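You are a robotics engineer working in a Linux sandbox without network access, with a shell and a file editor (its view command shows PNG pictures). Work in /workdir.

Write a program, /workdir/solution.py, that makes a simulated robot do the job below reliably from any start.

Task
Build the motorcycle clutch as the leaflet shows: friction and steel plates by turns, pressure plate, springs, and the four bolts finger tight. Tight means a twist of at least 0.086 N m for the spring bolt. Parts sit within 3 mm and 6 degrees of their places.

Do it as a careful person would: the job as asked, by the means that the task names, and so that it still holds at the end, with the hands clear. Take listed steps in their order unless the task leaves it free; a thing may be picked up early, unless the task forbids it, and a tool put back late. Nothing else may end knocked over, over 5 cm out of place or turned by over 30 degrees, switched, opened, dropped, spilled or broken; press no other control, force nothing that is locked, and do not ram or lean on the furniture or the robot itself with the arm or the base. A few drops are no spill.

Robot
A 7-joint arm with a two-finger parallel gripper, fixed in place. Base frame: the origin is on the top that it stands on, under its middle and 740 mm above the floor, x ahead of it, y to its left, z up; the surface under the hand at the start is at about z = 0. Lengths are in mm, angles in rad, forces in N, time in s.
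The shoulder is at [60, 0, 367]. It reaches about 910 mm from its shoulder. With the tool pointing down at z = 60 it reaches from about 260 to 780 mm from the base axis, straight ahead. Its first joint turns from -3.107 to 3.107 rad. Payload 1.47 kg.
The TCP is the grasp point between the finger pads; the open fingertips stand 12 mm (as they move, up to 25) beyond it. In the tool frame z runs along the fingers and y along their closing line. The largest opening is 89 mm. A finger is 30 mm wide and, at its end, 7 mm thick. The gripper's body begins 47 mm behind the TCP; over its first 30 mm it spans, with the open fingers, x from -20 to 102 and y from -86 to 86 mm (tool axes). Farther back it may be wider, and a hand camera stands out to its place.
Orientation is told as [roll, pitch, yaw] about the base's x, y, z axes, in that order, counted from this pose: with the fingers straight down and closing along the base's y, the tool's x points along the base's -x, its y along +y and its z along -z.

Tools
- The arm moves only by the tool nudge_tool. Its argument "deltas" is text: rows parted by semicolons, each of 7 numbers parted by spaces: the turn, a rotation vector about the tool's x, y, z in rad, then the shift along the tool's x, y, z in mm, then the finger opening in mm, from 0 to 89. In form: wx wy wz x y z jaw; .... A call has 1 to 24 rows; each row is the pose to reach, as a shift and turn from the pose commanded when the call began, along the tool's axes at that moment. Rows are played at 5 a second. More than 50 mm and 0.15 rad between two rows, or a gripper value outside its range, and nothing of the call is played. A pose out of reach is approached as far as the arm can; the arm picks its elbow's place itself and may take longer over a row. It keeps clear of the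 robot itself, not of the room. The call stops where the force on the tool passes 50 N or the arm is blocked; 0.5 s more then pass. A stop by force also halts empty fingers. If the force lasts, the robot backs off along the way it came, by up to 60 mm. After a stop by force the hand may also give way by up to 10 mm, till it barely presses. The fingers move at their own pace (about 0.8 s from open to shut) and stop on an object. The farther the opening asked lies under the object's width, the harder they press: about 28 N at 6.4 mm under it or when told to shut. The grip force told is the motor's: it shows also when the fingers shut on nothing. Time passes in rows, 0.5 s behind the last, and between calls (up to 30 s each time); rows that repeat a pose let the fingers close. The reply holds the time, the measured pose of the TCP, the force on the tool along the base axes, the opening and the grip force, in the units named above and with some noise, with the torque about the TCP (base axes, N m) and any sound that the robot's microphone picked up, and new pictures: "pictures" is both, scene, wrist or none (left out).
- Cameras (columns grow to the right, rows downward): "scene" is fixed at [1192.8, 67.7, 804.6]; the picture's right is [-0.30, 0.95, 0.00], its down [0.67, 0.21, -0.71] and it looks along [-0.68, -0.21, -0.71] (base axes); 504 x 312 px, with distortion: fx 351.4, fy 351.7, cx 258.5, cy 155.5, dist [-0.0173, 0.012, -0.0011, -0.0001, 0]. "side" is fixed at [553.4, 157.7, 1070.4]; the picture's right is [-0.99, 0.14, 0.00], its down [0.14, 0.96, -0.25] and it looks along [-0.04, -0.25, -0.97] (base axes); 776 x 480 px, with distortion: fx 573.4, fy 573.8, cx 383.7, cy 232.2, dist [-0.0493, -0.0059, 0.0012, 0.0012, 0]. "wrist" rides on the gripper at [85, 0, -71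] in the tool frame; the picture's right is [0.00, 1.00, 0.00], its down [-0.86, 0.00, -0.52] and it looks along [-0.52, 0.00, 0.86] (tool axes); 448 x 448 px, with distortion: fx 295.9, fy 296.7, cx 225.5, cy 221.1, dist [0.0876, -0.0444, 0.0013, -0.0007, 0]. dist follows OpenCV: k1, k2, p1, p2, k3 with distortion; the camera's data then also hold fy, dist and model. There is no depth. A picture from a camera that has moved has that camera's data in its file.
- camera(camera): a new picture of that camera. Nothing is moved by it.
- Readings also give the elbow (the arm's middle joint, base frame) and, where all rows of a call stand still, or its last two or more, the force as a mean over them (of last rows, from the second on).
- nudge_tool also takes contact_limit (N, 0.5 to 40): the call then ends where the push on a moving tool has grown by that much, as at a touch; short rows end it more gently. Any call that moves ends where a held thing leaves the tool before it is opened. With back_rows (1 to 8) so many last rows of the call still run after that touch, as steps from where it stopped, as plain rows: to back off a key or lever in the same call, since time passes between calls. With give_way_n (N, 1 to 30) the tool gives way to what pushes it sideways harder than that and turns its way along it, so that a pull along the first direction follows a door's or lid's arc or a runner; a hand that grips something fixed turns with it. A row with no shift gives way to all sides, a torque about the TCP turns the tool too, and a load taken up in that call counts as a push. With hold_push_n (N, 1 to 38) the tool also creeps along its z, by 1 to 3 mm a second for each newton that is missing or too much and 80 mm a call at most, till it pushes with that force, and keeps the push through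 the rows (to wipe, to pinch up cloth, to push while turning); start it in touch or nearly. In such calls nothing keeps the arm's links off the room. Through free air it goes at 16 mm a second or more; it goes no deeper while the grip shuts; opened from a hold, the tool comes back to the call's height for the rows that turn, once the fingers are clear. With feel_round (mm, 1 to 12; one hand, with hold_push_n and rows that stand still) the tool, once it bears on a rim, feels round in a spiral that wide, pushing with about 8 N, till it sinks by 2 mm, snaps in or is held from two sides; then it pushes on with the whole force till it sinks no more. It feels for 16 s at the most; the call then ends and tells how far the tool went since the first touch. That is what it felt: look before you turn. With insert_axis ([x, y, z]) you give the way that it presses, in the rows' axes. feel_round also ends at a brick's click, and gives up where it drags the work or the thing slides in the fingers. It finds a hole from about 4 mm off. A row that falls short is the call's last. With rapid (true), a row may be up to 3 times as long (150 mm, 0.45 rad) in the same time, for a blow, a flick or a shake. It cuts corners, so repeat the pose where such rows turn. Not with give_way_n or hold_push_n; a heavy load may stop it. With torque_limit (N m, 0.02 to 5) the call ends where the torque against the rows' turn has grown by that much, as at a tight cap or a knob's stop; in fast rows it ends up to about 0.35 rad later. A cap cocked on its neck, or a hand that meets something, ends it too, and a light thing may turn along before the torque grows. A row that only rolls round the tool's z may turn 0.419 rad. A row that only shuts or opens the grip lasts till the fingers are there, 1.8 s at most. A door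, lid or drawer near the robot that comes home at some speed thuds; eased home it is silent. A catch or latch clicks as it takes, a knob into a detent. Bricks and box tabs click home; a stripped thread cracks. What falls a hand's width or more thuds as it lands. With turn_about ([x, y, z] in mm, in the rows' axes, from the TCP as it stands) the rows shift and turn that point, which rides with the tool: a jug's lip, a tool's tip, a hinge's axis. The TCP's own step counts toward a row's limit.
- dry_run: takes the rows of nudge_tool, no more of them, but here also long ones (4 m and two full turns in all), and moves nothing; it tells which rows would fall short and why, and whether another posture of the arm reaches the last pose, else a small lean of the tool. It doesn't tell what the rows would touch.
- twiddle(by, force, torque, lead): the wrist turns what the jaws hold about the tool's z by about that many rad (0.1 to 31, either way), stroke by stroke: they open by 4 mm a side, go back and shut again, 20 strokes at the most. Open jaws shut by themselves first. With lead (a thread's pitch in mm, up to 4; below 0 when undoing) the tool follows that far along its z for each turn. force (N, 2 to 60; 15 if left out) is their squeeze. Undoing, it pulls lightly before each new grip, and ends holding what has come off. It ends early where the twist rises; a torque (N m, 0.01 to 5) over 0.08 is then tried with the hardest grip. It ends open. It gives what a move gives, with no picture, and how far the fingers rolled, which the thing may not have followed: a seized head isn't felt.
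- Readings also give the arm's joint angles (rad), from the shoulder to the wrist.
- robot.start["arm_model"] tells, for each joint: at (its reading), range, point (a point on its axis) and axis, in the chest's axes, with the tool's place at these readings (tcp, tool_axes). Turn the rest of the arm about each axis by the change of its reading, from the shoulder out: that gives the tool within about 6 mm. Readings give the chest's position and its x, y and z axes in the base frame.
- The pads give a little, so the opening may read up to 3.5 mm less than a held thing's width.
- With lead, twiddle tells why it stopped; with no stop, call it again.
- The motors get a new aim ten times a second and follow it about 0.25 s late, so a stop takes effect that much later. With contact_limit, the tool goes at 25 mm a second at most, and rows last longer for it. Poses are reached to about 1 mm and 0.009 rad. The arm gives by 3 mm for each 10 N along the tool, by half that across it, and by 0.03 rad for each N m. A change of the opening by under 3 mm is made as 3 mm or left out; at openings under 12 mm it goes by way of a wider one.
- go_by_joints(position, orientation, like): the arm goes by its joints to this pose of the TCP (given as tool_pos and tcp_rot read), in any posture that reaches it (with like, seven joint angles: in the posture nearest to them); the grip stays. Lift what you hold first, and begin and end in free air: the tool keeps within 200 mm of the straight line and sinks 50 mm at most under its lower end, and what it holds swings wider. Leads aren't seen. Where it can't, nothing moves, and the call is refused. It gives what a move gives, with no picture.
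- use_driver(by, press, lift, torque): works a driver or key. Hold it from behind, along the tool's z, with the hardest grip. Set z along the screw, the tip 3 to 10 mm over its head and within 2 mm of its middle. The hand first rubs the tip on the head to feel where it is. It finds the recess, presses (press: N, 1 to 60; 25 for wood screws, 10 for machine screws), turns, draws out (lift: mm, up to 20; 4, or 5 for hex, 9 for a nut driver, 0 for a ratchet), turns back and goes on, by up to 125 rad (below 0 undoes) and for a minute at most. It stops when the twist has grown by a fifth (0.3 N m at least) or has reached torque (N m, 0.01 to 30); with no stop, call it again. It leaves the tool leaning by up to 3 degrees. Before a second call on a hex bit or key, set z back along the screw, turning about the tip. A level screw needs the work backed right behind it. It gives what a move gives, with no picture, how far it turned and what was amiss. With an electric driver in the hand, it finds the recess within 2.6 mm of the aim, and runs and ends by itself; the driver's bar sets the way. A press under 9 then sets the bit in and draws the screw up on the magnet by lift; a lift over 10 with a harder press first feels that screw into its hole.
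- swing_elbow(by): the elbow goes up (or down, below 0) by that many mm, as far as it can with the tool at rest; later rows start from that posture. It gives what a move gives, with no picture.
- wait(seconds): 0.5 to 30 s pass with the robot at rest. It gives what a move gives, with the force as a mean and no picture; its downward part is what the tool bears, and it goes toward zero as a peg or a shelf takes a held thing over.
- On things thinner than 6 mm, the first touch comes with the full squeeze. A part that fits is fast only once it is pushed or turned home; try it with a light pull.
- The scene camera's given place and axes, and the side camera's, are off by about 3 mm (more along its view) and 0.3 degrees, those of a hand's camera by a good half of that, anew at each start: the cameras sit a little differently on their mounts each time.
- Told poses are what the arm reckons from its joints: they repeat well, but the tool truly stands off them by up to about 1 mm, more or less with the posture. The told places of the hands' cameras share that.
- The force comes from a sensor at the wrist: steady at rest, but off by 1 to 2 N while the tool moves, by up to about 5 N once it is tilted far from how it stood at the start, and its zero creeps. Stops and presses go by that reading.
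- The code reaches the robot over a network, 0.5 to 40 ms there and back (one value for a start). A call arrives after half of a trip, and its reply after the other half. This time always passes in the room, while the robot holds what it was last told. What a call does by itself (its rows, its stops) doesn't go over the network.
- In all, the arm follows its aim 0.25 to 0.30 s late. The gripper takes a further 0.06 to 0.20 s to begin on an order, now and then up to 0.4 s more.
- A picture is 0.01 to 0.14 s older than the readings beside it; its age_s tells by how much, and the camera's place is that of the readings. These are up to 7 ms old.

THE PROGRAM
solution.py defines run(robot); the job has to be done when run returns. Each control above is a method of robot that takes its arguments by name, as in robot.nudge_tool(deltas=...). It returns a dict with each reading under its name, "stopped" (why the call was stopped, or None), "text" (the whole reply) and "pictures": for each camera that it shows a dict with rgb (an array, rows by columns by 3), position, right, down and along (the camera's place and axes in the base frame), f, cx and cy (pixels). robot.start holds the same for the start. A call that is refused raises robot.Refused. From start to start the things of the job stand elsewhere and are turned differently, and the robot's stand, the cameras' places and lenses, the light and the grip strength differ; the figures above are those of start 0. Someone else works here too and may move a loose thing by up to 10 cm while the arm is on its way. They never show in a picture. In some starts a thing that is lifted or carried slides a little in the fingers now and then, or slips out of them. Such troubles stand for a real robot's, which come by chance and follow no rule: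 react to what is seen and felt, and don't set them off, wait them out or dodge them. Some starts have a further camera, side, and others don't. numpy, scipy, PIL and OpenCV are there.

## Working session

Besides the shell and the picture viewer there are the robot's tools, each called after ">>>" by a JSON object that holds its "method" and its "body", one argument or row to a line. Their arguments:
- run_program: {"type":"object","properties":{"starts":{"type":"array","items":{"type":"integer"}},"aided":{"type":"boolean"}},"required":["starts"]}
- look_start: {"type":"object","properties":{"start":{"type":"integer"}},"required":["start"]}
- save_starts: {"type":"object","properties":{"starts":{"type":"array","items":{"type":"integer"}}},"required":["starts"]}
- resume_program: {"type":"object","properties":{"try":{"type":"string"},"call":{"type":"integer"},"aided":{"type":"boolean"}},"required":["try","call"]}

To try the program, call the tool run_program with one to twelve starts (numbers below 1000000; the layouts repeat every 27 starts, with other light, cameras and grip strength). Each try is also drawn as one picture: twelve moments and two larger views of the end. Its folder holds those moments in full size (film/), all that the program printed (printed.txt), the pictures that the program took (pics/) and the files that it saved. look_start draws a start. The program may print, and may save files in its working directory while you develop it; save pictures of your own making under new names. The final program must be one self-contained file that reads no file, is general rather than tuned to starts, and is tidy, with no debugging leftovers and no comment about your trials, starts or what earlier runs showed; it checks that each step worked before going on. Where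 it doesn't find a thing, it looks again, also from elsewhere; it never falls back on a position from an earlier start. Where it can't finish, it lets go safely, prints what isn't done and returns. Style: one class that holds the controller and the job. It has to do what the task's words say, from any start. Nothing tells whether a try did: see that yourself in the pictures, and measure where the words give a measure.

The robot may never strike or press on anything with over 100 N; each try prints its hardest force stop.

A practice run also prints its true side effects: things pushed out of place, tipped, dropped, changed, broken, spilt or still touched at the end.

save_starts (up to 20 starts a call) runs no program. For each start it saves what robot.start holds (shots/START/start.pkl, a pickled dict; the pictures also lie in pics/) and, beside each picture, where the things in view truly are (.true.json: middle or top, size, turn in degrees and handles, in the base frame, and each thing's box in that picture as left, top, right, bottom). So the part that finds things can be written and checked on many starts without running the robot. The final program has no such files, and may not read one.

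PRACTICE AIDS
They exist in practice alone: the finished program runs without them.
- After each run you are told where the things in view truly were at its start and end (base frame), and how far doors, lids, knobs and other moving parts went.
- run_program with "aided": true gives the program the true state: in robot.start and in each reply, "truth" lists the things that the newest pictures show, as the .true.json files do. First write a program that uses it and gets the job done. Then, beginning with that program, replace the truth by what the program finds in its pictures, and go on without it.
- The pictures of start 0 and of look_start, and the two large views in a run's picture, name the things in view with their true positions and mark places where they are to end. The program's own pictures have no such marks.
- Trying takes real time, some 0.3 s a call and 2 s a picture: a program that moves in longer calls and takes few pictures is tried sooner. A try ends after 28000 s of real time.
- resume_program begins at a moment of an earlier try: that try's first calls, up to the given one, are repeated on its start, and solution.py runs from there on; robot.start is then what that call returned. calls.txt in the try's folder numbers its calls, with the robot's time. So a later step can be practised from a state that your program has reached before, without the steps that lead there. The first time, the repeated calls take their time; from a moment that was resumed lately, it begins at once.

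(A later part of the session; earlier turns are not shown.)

```bash
cd /workdir; sed -n 1,400p src/e_job.py
```

```text
# ---------------------------------------------------------------- the robot and its job

CRUISE = 135
SHELVED = -9  # the quality given to a part that cannot be got at
STEPS = [Record(kind=of_kind, seat=frame(spot)) for of_kind, spot in
         [(RINGS[k % 2], Z * (51 + 2.3 * k)) for k in range(7)] + [(PRESSURE, Z * 75.5)]
         + [(SPRING, post + 86.5 * Z) for post in POSTS] + [(BOLT, post + POST_TOP * Z) for post in POSTS]]
THREAD, TIGHT = 6, 0.086
# For each part: its height over the posts where it would meet them, how much lower it is surely on
# them, the heights at which it may be let go, and how far over its seat it may seem when it is in it.
HEIGHTS = {'friction plate': Record(entry=1.5, release=(74, 92), doubt=3.5),
           'steel plate': Record(entry=1, release=(74, 92), doubt=3.5),
           'pressure plate': Record(entry=4, caught=2, release=(88, 98.6), doubt=3),
           'spring': Record(entry=10.5, caught=5, release=(89, 103), doubt=6),
           'bolt': Record(entry=10.6, caught=2, release=(103.5, 104), doubt=2.5)}
HOPS = [0 * Z] + [carry(spin(Z * k * 2.4), X) * 0.62 * np.sqrt(k + 1) for k in range(1, 15)]


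class Setback(Exception):
    """A step did not work out."""


def without(things, *left_out):
    return [one for one in things if not any(one is other for other in left_out)]


def same_place(part, other):
    """Whether two sightings are too near each other to be of two parts."""
    alike = (part.kind in SMALL) == (other.kind in SMALL)
    return alike and norm((part.pose - other.pose)[:2, 3]) < (12 if part.kind in SMALL else 25)


class ClutchBuilder:
    def __init__(self, robot):
        self.robot, self.arm = robot, make_arm(robot.start)
        self.mount, self.white = np.zeros(6), np.ones(3)
        self.stand = thing(STAND, frame())
        self.fixed, self.loose, self.fitted, self.phantoms = [self.stand], [], [], []
        self.basket = self.bench = self.racks = self.held = self.grip = self.pending = self.trail = None
        self.opening, self.failed, self.todo = 89, [], list(STEPS)
        self.ready, self.setbacks, self.balks = False, 0, 0
        self.note(robot.start)

    # ------------------------------------------------------------ moving

    def note(self, reply):
        self.hand = frame(reply['tool_pos'])
        self.hand[:3, :3] = Rotation.from_euler('xyz', reply['tcp_rot']).as_matrix() * [-1, 1, -1]
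        self.angles, self.width = np.array(reply['joint angles']), reply['gripper_width']

    def call(self, control, **arguments):
        reply = getattr(self.robot, control)(**arguments)
        self.note(reply)
        if self.held and self.width < 8:
            name, self.trail, self.held = self.held.kind.name, (self.hand @ self.held.pose)[:3, 3], None
            if not self.over_basket(self.trail):
                self.pending = None
            raise Setback(f'the {name} slipped out of the fingers')
        return reply

    def nudge(self, steps, **options):
        rows = ('%.4f %.4f %.4f %.3f %.3f %.3f %.1f' % (*step[3:], *step[:3], self.opening) for step in steps)
        return self.call('nudge_tool', deltas='; '.join(rows), **options)

    def glide(self, goal, pace=30, **options):
        """Goes straight to a pose at so many mm a row; tells why it stopped short, if it did."""
        step = offset(self.hand, goal)
        rows = min(24, int(max(norm(step[:3]) / pace, norm(step[3:]) / 0.12)) + 1)
        return self.nudge([step * (k + 1) / rows for k in range(rows)], **options)['stopped']

    def move(self, goal, pace=30, **options):
        stopped = self.glide(goal, pace, **options)
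        if stopped or norm(offset(self.hand, goal)[:3]) > 5:
            raise Setback(f'a move fell short: {stopped}')

    def settle(self, goal, **options):
        """Takes up the joints' play till the fingertips are right at a pose."""
        for share in (1, 0.6, 0.5, 0.5, 0.5, 0.5):
            error = offset(self.hand @ frame(25 * Z), goal @ frame(25 * Z))
            if norm(error[:2]) < 0.45 and abs(error[2]) < 0.8 and norm(error[3:]) < 0.015:
                return
            if self.glide(moved(self.hand, share * offset(self.hand, goal)), **options):
                return

    def roll(self, angle):
        """Turns the hand about its own axis."""
        rows = int(abs(angle) / 0.4) + 1
        return self.nudge([np.r_[0, 0, 0, 0, 0, angle * (k + 1) / rows] for k in range(rows)])

    def set_opening(self, opening):
        if opening != self.opening:
            self.opening = opening
            self.nudge([np.zeros(6)] * 4)

    def things(self):
        return self.fixed + self.fitted + self.loose

    def over_basket(self, spot, margin=0):
        return norm((spot - place_of(self.basket))[:2]) < 64 + margin

    def screens(self):
        """What may hide a loose part."""
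        return [self.stand, self.basket] + self.fitted if self.basket else []

    def clearance(self, pose, opening, things, held=None):
        """The hand's least distance from things and the bench, with more asked of its upper parts."""
        points = outline(opening, held)
        margins, points = np.clip(-points[:, 2] / 12, 0, 15), carry(pose, points)
        bench = np.where(margins > 0, points[:, 2] - BOARD, 30)
        return (np.minimum(gaps(points, things), bench) - margins).min()

    def arm_is_clear(self, angles):
        joints = arm_pose(self.arm, angles)[1]
        points = np.vstack([np.linspace(joints[2], joints[4], 7), joints[6]])
        grown = points[:, None] + 60 * np.vstack([np.eye(3), -np.eye(3)])
        return gaps(grown, self.fixed).min() > 0 and grown[..., 2].min() > 30

    def posture(self, pose):
        angles = arm_angles(self.arm, pose)
        return angles if angles is not None and self.arm_is_clear(angles) else None

    def way_up(self, pose, opening, things, held=None):
        """A pose above everything on the bench with a free straight way from this one, or None.

        What could roll off the bench is lifted away from its edge.
        """
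        rise = CRUISE - carry(pose, outline(opening, held))[:, 2].min()
        if rise <= 0:
            return pose
        outward = (pose[:3, 3] - self.arm.points[0]) * [1, 1, 0]
        outward /= norm(outward)
        back = -pose[:3, 2] / max(-pose[2, 2], 0.6)
        ways = [Z, back * [1, 1, 0] + Z, Z + 0.8 * outward, Z - 0.6 * outward]
        if held and held.kind in SMALL and carry(inv(self.bench.pose), pose[:3, 3])[1] > 190:
            ways.insert(0, Z - 0.8 * self.bench.pose[:3, 1])
        enough = min(0.5, self.clearance(pose, opening, things, held) - 0.5)
        for way in ways:
            steps = [frame(way * rise * share) @ pose for share in (0.1, 0.25, 0.45, 0.7, 1)]
            if (all(self.clearance(step, opening, things, held) > enough for step in steps)
                    and self.posture(steps[-1]) is not None):
                return steps[-1]
        return None

    def swing(self, goal):
        """Goes by the joints between two poses in free air, over a higher one if need be."""
        end, things = self.posture(goal), self.things() + [self.bench] * self.ready
        if end is None:
            raise Setback('a pose is out of reach')

        def room(angles):
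            pose = arm_pose(self.arm, angles)[0]
            return self.clearance(pose, self.width, things, self.held) if self.arm_is_clear(angles) else -20

        def surcharge(option, _):
            legs = zip([self.angles] + option.stops, option.stops)
            return 2 * max(0, enough - min(room(step) for a, b in legs for step in np.linspace(a, b, 12)[1:]))

        enough = min(15, room(self.angles), room(end))
        ways = [Record(cost=10 * lift, stops=[(self.angles + end) / 2 - lift * np.eye(7)[1], end])
                for lift in (0.15, 0.3, 0.5)]
        for angles in cheapest([Record(cost=0, stops=[end])] + ways, surcharge).stops:
            self.take_posture(angles)

    def take_posture(self, angles, splits=2):
        pose = arm_pose(self.arm, angles)[0]
        turn = Rotation.from_matrix(pose[:3, :3] * [-1, 1, -1]).as_euler('xyz')
        try:
            stopped = self.call('go_by_joints', position=pose[:3, 3].tolist(), orientation=turn.tolist(),
                                like=angles.tolist())['stopped']
        except self.robot.Refused:
            if not splits:
                raise
            self.take_posture((self.angles + angles) / 2, splits - 1)
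            self.take_posture(angles, splits - 1)
        else:
            if stopped:
                raise Setback(f'a move fell short: {stopped}')

    def rise(self):
        """Takes the hand up into free air."""
        pose = self.way_up(self.hand, self.width, self.things(), self.held)
        if pose is not self.hand:
            self.move(frame(Z * 100) @ self.hand if pose is None else pose)

    def travel(self, goal):
        """Goes up, over and down to a pose."""
        above = self.way_up(goal, self.width, self.things(), self.held)
        if above is None:
            raise Setback('there is no free way')
        self.rise()
        self.swing(above)
        if above is not goal:
            self.move(goal)

    def awkwardness(self, pose):
        """How far the hand is turned from its easiest way, with its camera on the far side."""
        azimuth = heading(pose[:3, 3] - self.arm.points[0])
        return abs((heading(pose[:3, 1]) - azimuth + 3 * pi / 2) % (2 * pi) - pi)

    # ------------------------------------------------------------ looking

    def look(self):
        reply = self.nudge([np.zeros(6)], pictures='wrist')
        return make_view(reply['pictures']['wrist'], self.hand, self.width, self.mount, self.white)

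    def look_at(self, target, range_, slant, unlike=(), yaws=np.arange(12) * pi / 6):
        """Takes a picture of a spot, slanted by about that much and from a side unlike earlier views."""
        things, options = self.things(), []
        for yaw, lean in product(yaws, (-0.15, 0.1, 0.3, 0.55, 0.7, 0.85, 1.0)):
            pose = view_pose(target, range_, yaw, lean)
            gaze = pose[:3, :3] @ GAZE
            cost = 10 * abs(abs(lean - 0.55) - slant) + norm(offset(self.hand, pose)[3:]) + 2 * abs(lean)
            cost += sum(30 * max(0, 0.75 - norm(gaze + towards(view, target))) for view in unlike)
            options.append(Record(pose=pose, cost=cost))

        def surcharge(option, _):
            eye = Record(pose=option.pose @ frame(CAMERA))
            blind = hidden(eye, target + 14 * np.array([X, -X, Y, -Y]), self.screens()).mean()
            angles = self.posture(option.pose) if self.clearance(option.pose, 89, things) > 4 else None
            if angles is None or self.way_up(option.pose, 89, things) is None:
                return np.inf
            return 25 * blind + arm_strain(angles)

        option = cheapest(options, surcharge)
        if option is None:
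            raise Setback('there is no place to look from')
        self.rise()
        self.set_opening(89)
        self.travel(option.pose)
        return self.look()

    def locate_basket(self):
        """Finds the basket from high above, and with it the boards and racks that surround it."""
        self.glide(frame(Z * max(0, 400 - self.hand[2, 3])) @ self.hand)
        self.call('swing_elbow', by=300)
        for range_, azimuth in product((560, 480), (0, -0.5, 0.5)):
            basket = find_basket(self.look_at(carry(spin(Z * azimuth), X * 520), range_, 0, yaws=[azimuth + pi]))
            if basket and basket.quality > 0.3:
                view = self.look_at(place_of(basket), 520, 0)
                basket = find_basket(view)
                if basket and basket.quality > 0.35:
                    break
        else:
            raise Setback('the basket is not to be seen')
        hub = np.median(sample(view.rgb, project(view, carry(basket.pose, arc(16, 70, 24)[:, :3]))), 0)
        self.white = self.white * hub / hub[1]
        view = self.look()
        self.basket, self.bench = basket, thing(GROUND, find_front(view, basket))
        self.fixed += [basket, thing(LEAFLET, self.bench.pose)]
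        return view

    def feel_height(self, azimuth):
        """Touches a post with the shut fingers, which ties what is seen to the fingertips."""
        self.set_opening(0)
        top = carry(self.basket.pose, POSTS[0] + POST_TOP * Z)
        pose = grasp_pose(top, carry(spin(Z * azimuth), -Y), Z, 0 * Z, 0, -8, 0)
        self.travel(pose)
        if not self.glide(frame(-14 * Z) @ pose, 1, contact_limit=1.5):
            raise Setback('the basket is not to be felt')
        self.basket.pose[2, 3] = self.hand[2, 3] - fingertip(0) - POST_TOP
        self.move(frame(35 * Z) @ pose)
        self.set_opening(89)

    def calibrate_camera(self, first):
        views, spot = [first], place_of(self.basket) + 60 * Z
        azimuth = heading(spot - self.arm.points[0])
        self.feel_height(azimuth)
        for turn, lean, range_ in ((0, 0.5, 260), (0, 0.05, 180), (1.4, 0.1, 195), (2.6, 0, 210),
                                   (-1.4, 0.1, 195), (-2.6, 0, 210)):
            pose = view_pose(spot, range_, azimuth + pi + turn, lean)
            if self.posture(pose) is not None and self.clearance(pose, 89, self.fixed) > 4:
                self.travel(pose)
                views.append(self.look())
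        basket, self.mount = calibrate(self.basket, views)
        if basket.quality < 0.45:
            raise Setback('the views of the basket do not agree')
        self.bench.pose = basket.pose @ spin(Z * offset(self.basket.pose, self.bench.pose)[5])
        self.basket.pose = basket.pose
        self.racks = thing(RACKS, self.bench.pose)
        self.fixed.append(self.racks)

    def survey(self):
        """Takes a first look at the plates on the boards and the small parts about their rack."""
        for spot in carry(self.bench.pose, [(-260, 60, 18), (260, 60, 18)]):
            views = [self.look_at(spot, 400, 0)]
            self.take_stock(find_plates(views, PLATES, spot[2], self.screens()), views, 0.27)
        for spot in carry(self.bench.pose, [(-110, 180, 14), (110, 180, 14)]):
            views = [self.look_at(spot, 300, 0)]
            self.take_stock(find_small(views, SMALL, spot, 260, self.screens()), views, 0.17)

    def take_stock(self, parts, views, least):
        """Adds those of some sighted parts that are really there to the loose ones; gives them."""
        fresh = []
        for part in sorted(parts, key=lambda part: -part.quality):
            if (part.quality > least and not any(same_place(part, other) for other in fresh)
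                    and self.can_rest(part, views) and is_borne_out(part, views, self.screens())):
                fresh.append(part)
        self.loose = [known for known in self.loose if not any(same_place(known, part) for part in fresh)] + fresh
        return fresh

    def can_rest(self, part, views):
        """Whether a part can be where it seems: within reach, on something, and not sunk into it."""
        spot, points = place_of(part), carry(part.pose, part.kind.edges[:, :3])
        along, out, _ = carry(inv(self.bench.pose), spot)
        solid, doubt = [self.bench, *self.screens()], 4 if len(views) > 1 else 9
        rests = solid + [self.racks] + [other for other in self.loose if not same_place(part, other)]
        if abs(along) > 560 or not -160 < out < 290 or distance(spot + 75 * Z, self.stand) < 0:
            return False
        if part.kind is PRESSURE:
            points = np.vstack([points, *(carry(part.pose, arc(radius, -3, 16)[:, :3]) for radius in (10, 22, 34, 46))])
        if part.kind in PLATES:
            return gaps(points, rests).min() < doubt and np.mean(gaps(points, solid) < -3.5) < 0.1
        if part.kind is BOLT and distance(carry(part.pose, 6 * Z), self.racks) < 0:
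            return False
        return gaps(np.array([spot - 6 * Z, spot - 12 * Z]), rests).min() < doubt and gaps(spot[None], solid)[0] > 3.5

    def lacks(self, of_kind):
        at_hand = sum(part.kind is of_kind and part.quality > SHELVED for part in self.loose)
        return at_hand < sum(step.kind is of_kind for step in self.todo)

    def search_for(self, of_kind, least):
        """Looks for a part that is unaccounted for: where it was last, and then ever farther from there."""
        spots = list(carry(self.bench.pose, [0 * Z, *product((-330, -120, 120, 330), (-60, 60, 190), [0])]))
        if self.trail is not None:
            spots = sorted(spots + [self.trail] * 2, key=lambda spot: norm((spot - self.trail)[:2]))
        others, views = self.screens(), []
        for spot in spots:
            heights = [85, 14] if self.over_basket(spot) else [14, 85][:1 + self.over_basket(spot, 90)]
            spot, views = np.r_[spot[:2], heights[0]], views[-1:]
            for _ in range(2):
                views = views[-1:] + [self.look_at(spot, 270 if of_kind in SMALL else 350, 0.35, views)]
            if of_kind in SMALL:
                finders = [partial(find_small, views, [of_kind], np.r_[spot[:2], z], 190, others) for z in heights]
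            else:
                finders = [partial(find_plates, views, PLATES, 14, others)]
                finders += [partial(find_askew, views, of_kind, max(z, 35), others) for z in heights]
            for finder in finders:
                parts = [part for part in finder() if part.kind is of_kind
                         and not any(same_place(part, other) for other in self.loose + self.phantoms)]
                self.take_stock(parts, views, least)
                if not self.lacks(of_kind):
                    return

    def inspect(self, part, least):
        """Looks closely at a known part, and at small ones round it; None if it is not there."""
        spot, small, others = place_of(part), part.kind in SMALL, self.screens()
        part.quality = SHELVED
        views = [self.look_at(spot, 190 if small else 260, 0.45 if small else 0.2)]
        if small or tilt(part.pose) > 0.06 or spot[2] > 25:
            views.append(self.look_at(spot, 190 if small else 260, 0.45, views))
        if small:
            parts = find_small(views, SMALL, spot, 60, others)
            parts.append(refine(search(part, views, [3, 3, 3, 0.1, 0.1, 0.1], others), views, LYING, others))
        else:
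            parts = [refine(search(part, views, [8, 8, 6, 0.1, 0.1, 0.15], others), views, LYING, others)]
        self.loose, self.trail = without(self.loose, part), spot
        found = [other for other in self.take_stock(parts, views, least)
                 if other.kind is part.kind and norm(place_of(other) - spot) < 25]
        if not found:
            self.phantoms.append(part)
        return best_of(found)

    def urgency(self, part):
        """Parts that are clearly seen, lie askew or lie on others come first; outlying ones come last."""
        x, y, z = place_of(part) - place_of(self.basket)
        return part.quality + tilt(part.pose) / 4 + max(0, z - 22) / 20 - max(0, np.hypot(x, y) - 260) / 200

    def find(self, of_kind):
        """The next loose part of a kind, freshly seen; faint sightings count only when clear ones fail."""
        for least in (0.31, 0.25) if of_kind in SMALL else (0.42, 0.34):
            for _ in range(6):
                if self.lacks(of_kind):
                    self.search_for(of_kind, 0.87 * least)
                known = [part for part in self.loose if part.kind is of_kind]
                if not known:
                    break
                part = self.inspect(max(known, key=self.urgency), least)
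                if part:
                    return part
            self.phantoms = []
        self.setbacks += 3
        raise Setback(f'no {of_kind.name} is to be seen')

    # ------------------------------------------------------------ planning

    def open_steps(self, of_kind):
        """The steps that a part may serve; the posts that a slanted hand gets at most easily come last."""
        if of_kind in PLATES:
            return self.todo[:1]
        easy = self.bench.pose[:3, 1] + 0.3 * place_of(self.basket) / norm(place_of(self.basket))
        return sorted((step for step in self.todo if step.kind is of_kind),
                      key=lambda step: (self.basket.pose @ step.seat)[:3, 3] @ easy)

    def plan_release(self, held, width, budget=np.inf, least_room=0.8):
        """The step that a held part is to serve, and where the hand lets it go: as low as there is room."""
        of_kind, things, steps = held.kind, self.fixed + self.fitted, self.open_steps(held.kind)
        turns = of_kind.order if of_kind in PLATES else 24
        rises = np.arange(*HEIGHTS[of_kind.name].release, 1.5) - steps[0].seat[2, 3]
```

```bash
cd /workdir; sed -n 400,766p src/e_job.py; cat dev/tail.py; cat dev/lib.py; cat dev/lg; cat dev/mk
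```

```text
        rises = np.arange(*HEIGHTS[of_kind.name].release, 1.5) - steps[0].seat[2, 3]
        flips = (0, pi) if of_kind is SPRING else (pi * (of_kind in RINGS and held.pose[2, 2] > 0),)
        options = []
        for (rank, step), k, flip in product(enumerate(steps), range(turns), flips):
            seat = step.seat @ spin(Z * 2 * pi * k / turns) @ spin(X * flip)
            pose = self.basket.pose @ seat @ inv(held.pose)
            cost = 1.5 * self.awkwardness(pose) + 12 * max(0, tilt(pose) - 0.8) + 6 * rank
            if pose[2, 2] < -0.22 and cost < budget:
                options.append(Record(cost=cost, step=step, seat=seat, pose=pose))

        def surcharge(option, _):
            for rise in rises:
                pose = frame(Z * rise) @ option.pose
                room = min(self.clearance(pose, opening, things) for opening in (width, width + 7))
                if room > least_room:
                    break
            else:
                return np.inf
            angles, option.rise = self.posture(pose), rise
            over = frame(Z * (125 - option.seat[2, 3])) @ option.pose
            if angles is None or self.clearance(over, width, things) < 0.5 or self.way_up(over, width, things) is None:
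                return np.inf
            return arm_strain(angles) + (rise - rises[0]) / 3 + max(0, 2.5 - room) * (4 if of_kind is BOLT else 1)

        return cheapest(options, surcharge)

    def plan_grasp(self, part, for_seat, least_room=0.5):
        """The best way to take a part, either so that it can be seated or only to move it."""
        things, options = without(self.things(), part), grasps(part)
        if for_seat and part.kind is BOLT:
            options = [option for option in options if option.pose[:3, 2] @ part.pose[:3, 2] < -0.28]
        for option in options:
            option.cost += self.awkwardness(option.pose)
            option.cost += sum(8 for pose in self.failed if norm(offset(pose, option.pose) / [30, 30, 30, .5, .5, .5]) < 1)

        def surcharge(option, budget):
            backs = np.arange(0, option.depth - option.least + 0.1, 0.5)
            tips = np.vstack([outline(opening) for opening in (option.opening, option.width)])
            tips = tips[tips[:, 2] > 12] - backs[:, None, None] * Z
            free = gaps(carry(option.pose, tips), [self.bench]).min(1)
            if free[-1] < 0:
                return np.inf
            back = backs[np.argmax(free >= 0)]
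            pose = option.pose = option.pose @ frame(-Z * back)
            option.touch, option.depth = free[0] < 1, option.depth - back
            angles = self.posture(pose)
            if angles is None:
                return np.inf
            room = min(self.clearance(pose @ frame(-Z * out), option.opening, things) for out in (0, 12, 30, 60))
            cost = back + 1.5 * max(0, 4 - room)
            if room < least_room or cost > budget:
                return np.inf
            held, before = thing(part.kind, inv(pose) @ part.pose), pose @ frame(-Z * 60)
            if (self.posture(before) is None or self.way_up(before, option.opening, things) is None
                    or self.way_up(frame(Z * 16) @ pose, option.width, things, held) is None):
                return np.inf
            cost += arm_strain(angles)
            if not for_seat:
                return cost
            release = self.plan_release(held, option.width, 2 * (budget - cost))
            return cost + release.total / 2 if release else np.inf

        return cheapest(options, surcharge)

    # ------------------------------------------------------------ handling

    def pick(self, part, plan):
        """Closes in on a part by sight, grips it and lifts it."""
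        self.failed.append(plan.pose)
        hold, others = inv(plan.pose) @ part.pose, self.screens()
        self.rise()
        self.set_opening(plan.opening)
        self.travel(plan.pose @ frame(-Z * 60))
        for back in (25, 8):
            view = self.look()
            seen = track(part, view, [3, 3, 3, 0, 0, 0], others)
            if seen.quality < 0.15 and sightings(part, [view], others):
                raise Setback(f'the {part.kind.name} has moved')
            part.pose = seen.pose
            goal = frame((part.pose - plan.pose @ hold)[:3, 3]) @ plan.pose
            self.move(goal @ frame(-Z * back), 15, contact_limit=6)
        self.settle(goal @ frame(-Z * 8))
        self.glide(goal @ frame(Z * 2 * plan.touch), 1.5, contact_limit=2)
        held, self.grip = thing(part.kind, inv(self.hand) @ part.pose), self.hand
        held.pose[1, 3] = hold[1, 3]
        self.set_opening(0)
        if abs(self.width - plan.width) > 3:
            raise Setback(f'the fingers missed the {part.kind.name}')
        self.held, self.loose, self.balks = held, without(self.loose, part), 0
        self.move(frame(Z * 16) @ self.hand, 8)

    def measure_held(self, view):
        """Finds the part in the fingers, where it may have slid."""
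        part = thing(self.held.kind, view.hand @ self.held.pose)
        seen = track(part, view, [4, 4, 4] + [0.1 * (part.kind in PLATES)] * 3)
        self.held = thing(seen.kind, inv(view.hand) @ seen.pose)
        self.held.quality = seen.quality
        return seen

    def sight_basket(self, view, *others):
        """The basket's pose as it seems from the arm's present posture; a level view tells no depth."""
        pose = refine(self.basket, [view], [1.5, 1.5, 1, 0.001, 0.001, 0.005], self.fitted + list(others)).pose
        return at_range_of(self.basket.pose, pose, view.pose[:3, 2]) if view.pose[2, 2] > -0.5 else pose

    def aim(self, seat):
        """Sights the held part and the basket in one picture; gives the hand's pose with the part seated."""
        view = self.look()
        part = self.measure_held(view)
        return self.sight_basket(view, part) @ seat @ inv(self.held.pose)

    def release(self):
        self.held = None
        self.set_opening(self.width + 7)
        self.move(self.hand @ frame(-Z * 12), 6)
        self.move(frame(Z * 20) @ self.hand, 10)

    def place(self):
        """Brings the held part over its seat, lowers it as far as the fingers can go and lets it go."""
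        of_kind = self.held.kind
        self.measure_held(self.look())
        planner = partial(self.plan_release, self.held, self.width)
        plan = self.balks < 2 and (planner() or of_kind in SMALL and planner(least_room=-0.7))
        if not plan:
            self.set_down()
            raise Setback(f'the {of_kind.name} has to be taken anew')
        self.pending = Record(step=plan.step, tight=False)
        above = POST_TOP + HEIGHTS[of_kind.name].entry - plan.seat[2, 3]
        self.travel(frame(Z * (above + 22)) @ plan.pose)
        self.move(frame(Z * (above + 5)) @ self.aim(plan.seat), 10, contact_limit=5)
        goal = self.aim(plan.seat)
        if of_kind in RINGS:
            self.move(frame(Z * (plan.rise + 5)) @ goal, 5, contact_limit=4)
            if not self.glide(frame(Z * plan.rise) @ goal, 2, contact_limit=3):
                self.settle(frame(Z * plan.rise) @ goal, contact_limit=3)
        else:
            self.feel_in(goal, above, plan.rise - 2 * (of_kind is BOLT))
        self.release()

    def feel_in(self, goal, above, rise):
        """Lowers the held part onto the posts; where it meets a rim, tries again a little to the side."""
        clear = above + 2
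        for hop in HOPS:
            pose = frame(hop) @ goal
            self.settle(frame(Z * clear) @ pose)
            stopped = self.glide(frame(Z * rise) @ pose, 1.5, contact_limit=2.5)
            height = (self.hand - goal)[2, 3]
            if not stopped or height < above - HEIGHTS[self.held.kind.name].caught:
                return
            clear = max(above + 2, height + 3)
            self.move(frame(Z * (clear - height + 0.5)) @ self.hand)
        raise Setback(f'the {self.held.kind.name} does not go in')

    def set_down(self):
        """Lays the held part on a free place of the boards: a plate flat, a bolt so that it can be seated next."""
        of_kind, things, self.pending = self.held.kind, self.things(), None
        rows, level = ((140, -20), 16) if of_kind in RINGS else ((60,), BOARD)
        axis, options = (self.grip @ self.held.pose)[:3, 2], []
        grip = spin(np.cross(axis * np.sign(axis[2]), Z) * (of_kind in PLATES)) @ self.grip
        pitches = both_ways(0.7, 1.3) if of_kind is BOLT and axis[2] < -0.6 else [0]
        for along, out, k, pitch in product((-340, -260, -185, 185, 260, 340), rows, range(12), pitches):
            pose = spin(Z * k * pi / 6) @ grip @ spin(Y * pitch)
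            part = pose @ self.held.pose
            lowest = carry(pose, outline(self.width, self.held))[:, 2].min()
            pose = frame([*(carry(self.bench.pose, [along, out, 0]) - part[:3, 3])[:2], level + 5 - lowest]) @ pose
            cost = self.awkwardness(pose) + abs(norm(pose[:2, 3]) - 500) / 40 + 30 * abs(pitch)
            if pose[2, 2] < -0.5:
                options.append(Record(pose=pose, cost=cost + 100 * (of_kind is BOLT and part[2, 2] < -0.6)))

        def surcharge(option, _):
            angles, laid = self.posture(option.pose), option.pose @ self.held.pose
            if (angles is None or self.clearance(option.pose, self.width, things, self.held) < 1
                    or self.way_up(option.pose, self.width, things, self.held) is None):
                return np.inf
            cost = arm_strain(angles) + sum(max(0, 130 - norm(place_of(part) - laid[:3, 3])) for part in self.loose) / 4
            if of_kind is not BOLT:
                return cost
            lying = frame([*laid[:2, 3], BOARD + 9.3]) @ leaning(BOLT_LEAN, heading(laid[:3, 2]))
            retake = self.plan_grasp(thing(BOLT, lying), True, least_room=3)
            return cost + (retake.total if retake else 40)

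        option = cheapest(options, surcharge)
        if option is None:
            raise Setback(f'there is no place for the {of_kind.name}')
        self.travel(option.pose)
        self.lay()

    def lay(self):
        """Lowers the held part till it touches, and lets it go."""
        self.glide(frame(-Z * 22) @ self.hand, 1.5, contact_limit=2)
        self.loose.append(thing(self.held.kind, self.hand @ self.held.pose))
        self.release()

    def draw_in(self):
        """Shifts an outlying ring, which only a slanted pinch could reach, to where it can be taken squarely."""
        along = (inv(self.bench.pose) @ self.hand @ self.held.pose)[0, 3]
        way = -self.bench.pose[:3, 0] * np.sign(along)
        for span in (155, 125, 95) if abs(along) > 280 else ():
            poses = [frame(way * step) @ self.hand for step in np.linspace(0, span, 8)]
            if (min(self.clearance(pose, self.width, self.things(), self.held) for pose in poses) > 1
                    and self.clearance(frame(-Z * 16) @ poses[-1], self.width + 7, self.loose, self.held) > 5):
                self.move(poses[-1], 15, contact_limit=5)
                self.lay()
                return

    def coax(self, ring):
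        """Turns a ring that hangs on the hub or the basket's rim with a fingertip, so that it drops in."""
        askew = (heading((inv(self.basket.pose) @ ring.pose)[:3, 0]) + pi / 8) % (pi / 4) - pi / 8
        mend = frame([*place_of(self.basket)[:2], 0], -Z * askew) @ frame(-place_of(ring) * [1, 1, 0])
        options = []
        for k, side in product(range(8), (1, -1)):
            way = ring.pose[:3, :3] @ carry(spin(Z * k * pi / 4), X)
            point, closing = place_of(ring) + way * (44 if ring.kind is STEEL else 50), way * [side, side, 0]
            pose = grasp_pose(point, closing / norm(closing), Z, 0 * Z, 0, -8, 0)
            options.append(Record(pose=pose, cost=self.awkwardness(pose) - point[2]))

        def surcharge(option, _):
            room = min(self.clearance(pose, 0, self.fixed) for pose in (option.pose, mend @ option.pose))
            return np.inf if room < 1 or self.posture(option.pose) is None else 0

        option = cheapest(options, surcharge)
        if option is None:
            raise Setback(f'there is no way to reach the {ring.kind.name}')
        self.rise()
        self.set_opening(0)
        self.travel(option.pose)
        self.loose, self.pending = without(self.loose, ring), Record(step=self.todo[0], tight=False)
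        if self.glide(frame(-Z * 14) @ option.pose, 1, contact_limit=3):
            self.nudge([np.zeros(6)] * 3, hold_push_n=6)
            self.glide(mend @ self.hand, 2, hold_push_n=6)
        self.move(frame(Z * 40) @ self.hand, 10)

    def run_down(self, bolt):
        """Turns a bolt that stands in a post down to its seat; gives the hand's pose on its head."""
        way = carry(spin(Z * heading(place_of(bolt) - self.arm.points[0])), -Y)
        pose = grasp_pose(place_of(bolt) + 11 * Z, way, Z, 0 * Z, 0, 7.5, 14)
        self.rise()
        self.set_opening(24)
        self.travel(frame(Z * 25) @ pose)
        pose = self.sight_basket(self.look(), bolt) @ inv(self.basket.pose) @ pose
        lowest = self.basket.pose[2, 3] + POST_TOP + 3.5 + fingertip(14)
        for _ in range(6):
            self.glide(pose @ spin(Z * offset(pose, self.hand)[5]), 3, contact_limit=3)
            reply = self.call('twiddle', by=13, force=15, torque=0.12, lead=1.0)
            self.opening = self.width
            pose[2, 3] = max(lowest, pose[2, 3] - reply['fingers rolled'] / (2 * pi))
            if self.width < 5:
                raise Setback('the fingers lost the bolt')
            if reply['stopped']:
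                return pose
        raise Setback('the bolt does not take its thread')

    def tighten(self, bolt):
        """Runs a bolt down, then turns it on in small steps till the wrist feels a firm twist."""
        pose = self.run_down(bolt)
        self.set_opening(24)
        self.roll(-2 - self.angles[6])
        self.settle(pose @ spin(Z * offset(pose, self.hand)[5]), contact_limit=3)
        rest = self.nudge([np.zeros(6)] * 2)['torque'][2]
        self.set_opening(0)
        twists = [0]
        for reserve in np.linspace(1.7, 1.15, 27):
            twists.append(self.roll(0.18)['torque'][2] - rest)
            if np.mean(twists[-2:]) > reserve * TIGHT:
                self.release()
                return
        self.release()
        raise Setback('the bolt does not get tight')

    # ------------------------------------------------------------ the job

    def sight_fitted(self, step):
        """Where a part that was let go over its seat has come to rest; None if it is not there."""
        seat, others, views = self.basket.pose @ step.seat, self.screens(), []
        play = 0.6 if step.kind in SMALL else 1.5
        slack = np.array([play, play, 4, 0.06, 0.06, pi / step.kind.order * (step.kind is not SPRING)])
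        for _ in range(3):
            view = self.look_at(seat[:3, 3], 170 if step.kind in SMALL else 210, 0.5, views)
            view.pose = self.basket.pose @ inv(self.sight_basket(view)) @ view.pose
            views.append(view)
            guesses = [search(thing(step.kind, frame(Z * rise) @ seat), views, slack, others, 200)
                       for rise in range(0, 29, 7)]
            part = refine(best_of(guesses), views, slack / 2, others)
            sure = len(views) > 1 or self.is_seated(part, step, THREAD * (step.kind is BOLT))
            if sure and part.quality > 0.25 and is_borne_out(part, views, others):
                return part
        return None

    def is_seated(self, part, step, play=0):
        x, y, z = (part.pose - self.basket.pose @ step.seat)[:3, 3]
        return np.hypot(x, y) < 2.5 and -3 < z < HEIGHTS[part.kind.name].doubt + play and tilt(part.pose) < (0.2 if part.kind in SMALL else 0.06)

    def prepare(self):
        self.fixed, self.basket, self.mount = [self.stand], None, np.zeros(6)
        self.calibrate_camera(self.locate_basket())
        self.ready = True
        self.survey()

    def fetch(self):
        """Takes up the next part."""
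        part = self.find(self.todo[0].kind)
        plan = self.plan_grasp(part, True) or self.plan_grasp(part, False)
        if not plan and part.kind in RINGS and self.over_basket(place_of(part), -45):
            self.coax(part)
            return
        plan = plan or self.plan_grasp(part, False, least_room=-2)
        if not plan:
            part.quality = SHELVED
            raise Setback(f'there is no way to take the {part.kind.name}')
        self.pick(part, plan)
        if part.kind in RINGS and abs(self.held.pose[1, 2]) > 0.1:
            self.draw_in()

    def finish(self):
        """Makes sure that the part last let go is in its seat, and tightens it if it is a bolt."""
        step = self.pending.step
        part, seat = self.sight_fitted(step), self.basket.pose @ step.seat
        if step.kind is BOLT and not self.pending.tight and part and self.is_seated(part, step, THREAD):
            self.tighten(thing(BOLT, frame(Z * (part.pose - seat)[2, 3]) @ seat))
            self.pending.tight = True
            return
        self.pending = None
        if not (part and self.is_seated(part, step)):
            self.loose, self.trail = self.loose + [part] * bool(part), seat[:3, 3]
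            raise Setback(f'the {step.kind.name} is not in its seat')
        self.fitted.append(thing(step.kind, seat))
        self.todo, self.failed, self.phantoms, self.setbacks = without(self.todo, step), [], [], 0

    def advance(self):
        if not self.held and self.opening == 0:
            self.set_opening(self.width + 7)
        if not self.ready:
            self.prepare()
        elif self.held:
            self.place()
        elif self.pending:
            self.finish()
        else:
            self.fetch()

    def withdraw(self):
        """Lets go of what the hand holds and takes it clear."""
        if self.held:
            self.set_down()
        elif self.opening == 0:
            self.release()
        self.rise()

    def build(self):
        troubles = (Setback, self.robot.Refused)
        while self.todo and self.setbacks < 12:
            try:
                self.advance()
            except troubles as trouble:
                print(f'Setback: {trouble}.')
                self.setbacks, self.balks = self.setbacks + 1, self.balks + 1
        try:
            self.withdraw()
        except troubles as trouble:
            print(f'The hand is not clear: {trouble}.')
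        if self.todo:
            print('Not fitted:', ', '.join(step.kind.name for step in self.todo))
        else:
            print('The clutch is built.')


def run(robot):
    ClutchBuilder(robot).build()


# ---- development logging
import pickle as _pk, time as _t, traceback as _tb, os as _os, sys as _sys
np.set_printoptions(precision=1, suppress=True, linewidth=200)
_C = open('c.txt', 'w', buffering=1); _L = open('log.txt', 'w', buffering=1); _S = Record(n=0, calls=0, t0=_t.time(), t=0, truth=None, depth=0)
def log(*a): print('%4d %5.0f' % (_S.calls, _S.t), '  ' * _S.depth, *a, file=_L)
def _f(x):
    if isinstance(x, np.ndarray) and x.shape == (4, 4):
        return '<%.1f %.1f %.1f|y%.0f t%.1f>' % (*x[:3, 3], np.degrees(heading(x[:3, 1])) - 90, np.degrees(tilt(x)))
    if isinstance(x, Record):
        if hasattr(x, 'kind') and hasattr(x, 'seat'): return 'step'
        if hasattr(x, 'kind'): return '%s%sq%.2f' % (x.kind.name[:3], _f(x.pose), x.quality)
        if hasattr(x, 'told'): return 'v%d' % x.n
        if hasattr(x, 'name'): return x.name
        return '{' + ' '.join('%s=%s' % (k, _f(v)) for k, v in vars(x).items()) + '}'
    if isinstance(x, (list, tuple)): return '[' + ' '.join(map(_f, x)) + ']'
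    if isinstance(x, float): return '%.2f' % x
    return str(x)
class _Robot:
    def __init__(s, r): s.r = r; s.start = r.start; s.Refused = r.Refused
    def __getattr__(s, name):
        def call(**kw):
            _S.calls += 1
            try: d = getattr(s.r, name)(**kw)
            except Exception as e: log('REFUSED', name, e); raise
            _S.t = d.get('t', _S.t); _S.truth = d.get('truth', _S.truth); _S.last = d
            _print(_S.calls, _sys._getframe(3).f_code.co_name, _sys._getframe(4).f_code.co_name, name, (kw.get('deltas') or '').split(';')[-1], {k: v for k, v in kw.items() if k not in ('deltas', 'like', 'orientation')}, '->', d.get('tool_pos'), d.get('tcp_rot'), 'F', d.get('contact_force'), 'w', d.get('gripper_width'), d.get('stopped'), file=_C)
            if d.get('stopped') or name == 'twiddle' or 'sound' in d.get('text', '') or 'heard' in d.get('text', ''):
                log('*', name, (d.get('stopped') or '')[:60], d.get('tool_pos'), 'F', d.get('contact_force'), 'w', d.get('gripper_width'), {k: v for k, v in d.items() if k not in _KEYS and not k.startswith('stop')} or '')
            if name == 'go_by_joints' and abs(np.array(d['joint angles']) - kw['like']).max() > .3: log('POSTURE', np.round(kw['like'], 2).tolist(), d['joint angles'])
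            return d
        return call
_KEYS = ['t', 'tool_pos', 'tcp_rot', 'contact_force', 'torque', 'gripper_width', 'grip_force', 'joint angles', 'elbow', 'chest position', 'chest axes', 'stopped', 'text', 'pictures', 'truth', 'mean force', "joints allow a turn about the tool's z of"]
def _wrap(name, after=None):
    f = getattr(ClutchBuilder, name)
    def g(self, *a, **k):
        t = _t.process_time(); _S.depth += 1
        try: r = f(self, *a, **k)
        except Exception as e:
            _S.depth -= 1; log(name, 'RAISED', repr(e)); raise
        _S.depth -= 1
        if name == 'plan_release' and _sys._getframe(1).f_code.co_name == 'surcharge': return r
        log(name, '' if r is None else 'step' if name == 'place' else _f(r), _f(after(self)) if after else '', '(%.0fs)' % (_t.process_time() - t) if _t.process_time() - t > 3 else '')
        return r
    setattr(ClutchBuilder, name, g)
_look = ClutchBuilder.look
def _look2(self):
    v = _look(self); _S.n += 1; v.n = _S.n
    _pk.dump(dict(pic=_S.last['pictures']['wrist'], hand=self.hand, jaw=self.width, mount=self.mount, white=self.white, truth=_S.last.get('truth'), by=_sys._getframe(1).f_code.co_name,
                  call=_S.calls, things=[(t.kind.name, t.pose.copy()) for t in self.things()], held=self.held and (self.held.kind.name, self.held.pose.copy())), open('v%03d.pkl' % _S.n, 'wb'))
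    return v
ClutchBuilder.look = _look2
def _err(self):
    if not _S.truth or not self.held: return ''
    p = (self.hand @ self.held.pose)[:3, 3]; T = _S.truth['things'] if isinstance(_S.truth, dict) else _S.truth
    t = min(T, key=lambda t: norm(t['centre'] - p)); return 'true-est %s tilt %s' % (t['centre'] - p, t['tilt'])
for _n, _a in dict(locate_basket=lambda s: [s.basket, s.bench], calibrate_camera=lambda s: [s.basket, s.mount * [1, 1, 1, 1e3, 1e3, 1e3]], survey=lambda s: s.loose,
                   inspect=None, search_for=lambda s: [t for t in s.loose if t.kind is s.todo[0].kind], coax=lambda s: s.hand, plan_grasp=None, plan_release=None, pick=lambda s: [s.width, s.held, s.angles], measure_held=lambda s: [s.held, s.width, 'v%d' % _S.n, _err(s)],
                   place=lambda s: [s.hand, getattr(s, 'short', 0), s.angles], tighten=lambda s: _S.tw, sight_fitted=lambda s: 'v%d' % _S.n, feel_in=lambda s: s.hand, set_down=lambda s: s.hand,  draw_in=lambda s: s.hand).items():
    if hasattr(ClutchBuilder, _n): _wrap(_n, _a)
_fit = ClutchBuilder.advance
def _fit2(self):
    if self.ready and not self.held and not self.pending: log('=====', self.todo[0].kind.name, len(self.fitted))
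    _pk.dump({k: v for k, v in vars(self).items() if k not in ('robot',)}, open('state%d.pkl' % _S.calls, 'wb'))
    return _fit(self)
ClutchBuilder.advance = _fit2
_roll = ClutchBuilder.roll
def _roll2(self, a):
    r = _roll(self, a); _S.tw = getattr(_S, 'tw', []) + [r['torque'][2]] if abs(a - .18) < .01 else []; return r
ClutchBuilder.roll = _roll2
_print = print
def print(*a, **k):
    if 'file' not in k: log('PRINT', *a); a = [str(x)[:60] for x in a]
    _print(*a, **k)
def run(robot):
    b = ClutchBuilder(_Robot(robot))
    try:
        if _os.path.exists('/workdir/dev/hook.py'): globals()['b'] = b; exec(open('/workdir/dev/hook.py').read(), globals())
        else: b.build()
    except Exception:
        _tb.print_exc(file=_L); _print('CRASH', _tb.format_exc()[-150:])
    _print('fitted', len(b.fitted), 'real', round(_t.time() - _S.t0))
def restore(b, f):
    st = _pk.load(open(f, 'rb'))
    K = {k.name: k for k in (BASKET, FRICTION, STEEL, PRESSURE, SPRING, BOLT, STAND, RACKS, GROUND, LEAFLET)}
    for k in st:
        if k not in ('hand', 'angles', 'width'): setattr(b, k, st[k])
    for t in b.fixed + b.fitted + b.loose + b.todo + b.phantoms + [b.bench] + ([b.held] if b.held else []): t.kind = K[t.kind.name]
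    b.racks = [t for t in b.fixed if t.kind is RACKS][0]
import glob, pickle, json, os, time
src=''.join(open(f).read() for f in sorted(glob.glob('/workdir/src/*.py')))
exec(compile(src,'src','exec'))
np.set_printoptions(precision=2,suppress=True,linewidth=170)
def pose_of(d):
    T=np.eye(4); T[:3,:3]=d['R']; T[:3,3]=d['p']; return T
def old_view(f,mount=np.zeros(6),white=np.ones(3)):
    d=pickle.load(open(f,'rb')); v=make_view(d['pic'],pose_of(d),d.get('jaw',89),mount,white); v.d=d; return v
def draw(view,parts,size=None,sc=3,others=(),layer=None):
    im=np.clip(view.rgb if layer is None else np.dstack([view.layers[layer]*2.5]*3),0,255).astype(np.uint8)
    im=(im*(0.6+0.4*view.free[...,None])).astype(np.uint8)
    im=cv2.resize(im,None,fx=sc,fy=sc,interpolation=cv2.INTER_CUBIC)
    for p in parts:
        e=visible_edges(p,view,others)
        if len(e):
            for u in edge_pixels(view,p.pose,e)[0]: cv2.circle(im,tuple(np.round((u+.5)*sc-.5).astype(int)),1 if sc>1.5 else 0,(255,0,0),-1)
    if size:
        c=project(view,parts[0].pose[:3,3]+(70*Z if parts[0].kind is BASKET else 0))*sc
        im=cv2.getRectSubPix(im,(int(size*sc),int(size*sc)),tuple(np.clip(c,0,447*sc).tolist()))
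    return im
def label(im,t):
    cv2.putText(im,t,(3,14),0,0.45,(255,255,0),1); return im
def sheet(ims,cols,out='v/m.png'):
    H=max(i.shape[0] for i in ims); W=max(i.shape[1] for i in ims)
    ims=[cv2.copyMakeBorder(i,0,H-i.shape[0],0,W-i.shape[1],0) for i in ims]
    while len(ims)%cols: ims.append(ims[0]*0)
    cv2.imwrite(out,np.vstack([np.hstack(ims[i:i+cols]) for i in range(0,len(ims),cols)])[:,:,::-1])
def truth(s):
    T={}
    for f in glob.glob(f'/workdir/shots/{s%27}/pics/*.true.json'):
        for t in json.load(open(f))['things']: T[(t['name'],tuple(t['centre']))]=t
    return list(T.values())
STARTS=[1,3,4,5,8,10,13,17,20,22,23,26]
def residuals(part,views,groups,others=(),reach=2):
    """mean signed residual (mm, along the in-plane outward normal of the edge) per group"""
    out={}
    for v in views:
        e=visible_edges(part,v,others)
        if len(e)<5: continue
        px,n=edge_pixels(v,part.pose,e); q,w=nearest_edges(v.layers[part.kind.layer],px,n,reach)
        r=((q-px)*n).sum(1)
        for name,(sel,dirn) in groups.items():
            k=sel(e)&(w>.5); d=dirn(e)
            g=((project(v,carry(part.pose,e[:,:3]+d*.1))-px)*n).sum(1)*10
            k&=abs(g)>0.6*abs(g).max()
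            out.setdefault(name,[]).extend((r[k]/g[k]).tolist())
    return out
rad=lambda e: e[:,:3]*[1,1,0]/norm(e[:,:2],axis=1,keepdims=True)
rr=lambda e: norm(e[:,:2],axis=1)
def report(R):
    for k,v in R.items():
        if len(v): print('%-10s n=%4d q25 %.2f med %.2f q75 %.2f'%(k,len(v),*np.percentile(v,[25,50,75])))
KINDS={k.name:k for k in (BASKET,FRICTION,STEEL,PRESSURE,SPRING,BOLT,STAND,RACKS,GROUND,LEAFLET)}
def load_state(f):
    b=ClutchBuilder.__new__(ClutchBuilder); vars(b).update(pickle.load(open(f,'rb')))
    for t in b.fixed+b.fitted+b.loose+getattr(b,'phantoms',[])+getattr(b,'todo',[])+[b.bench]+([b.held] if b.held else []): t.kind=KINDS[t.kind.name]
    b.racks=[t for t in b.fixed if t.kind is RACKS][0]
    return b
def load_view(f):
    d=pickle.load(open(f,'rb')); v=make_view(d['pic'],d['hand'],d['jaw'],d['mount'],d['white']); v.d=d
    v.things=[thing(KINDS[n],p) for n,p in d['things']]; v.held=d['held'] and thing(KINDS[d['held'][0]],d['hand']@d['held'][1]); return v
def F(x):
    if isinstance(x,np.ndarray): return '<%.1f %.1f %.1f|y%.0f t%.1f>' % (*x[:3, 3], np.degrees(heading(x[:3, 1])) - 90, np.degrees(tilt(x)))
    return '%s%sq%.2f' % (x.kind.name[:3], F(x.pose), x.quality)
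#!/bin/sh
# print log of run N (prefix), cut
cat /workdir/runs/$1*/log.txt | grep -v '^  File\|^    [a-z~^]' | cut -c1-${2:-230}
#!/bin/sh
cd /workdir; cat src/*.py dev/tail.py > solution.py; python3 -m py_compile solution.py
```

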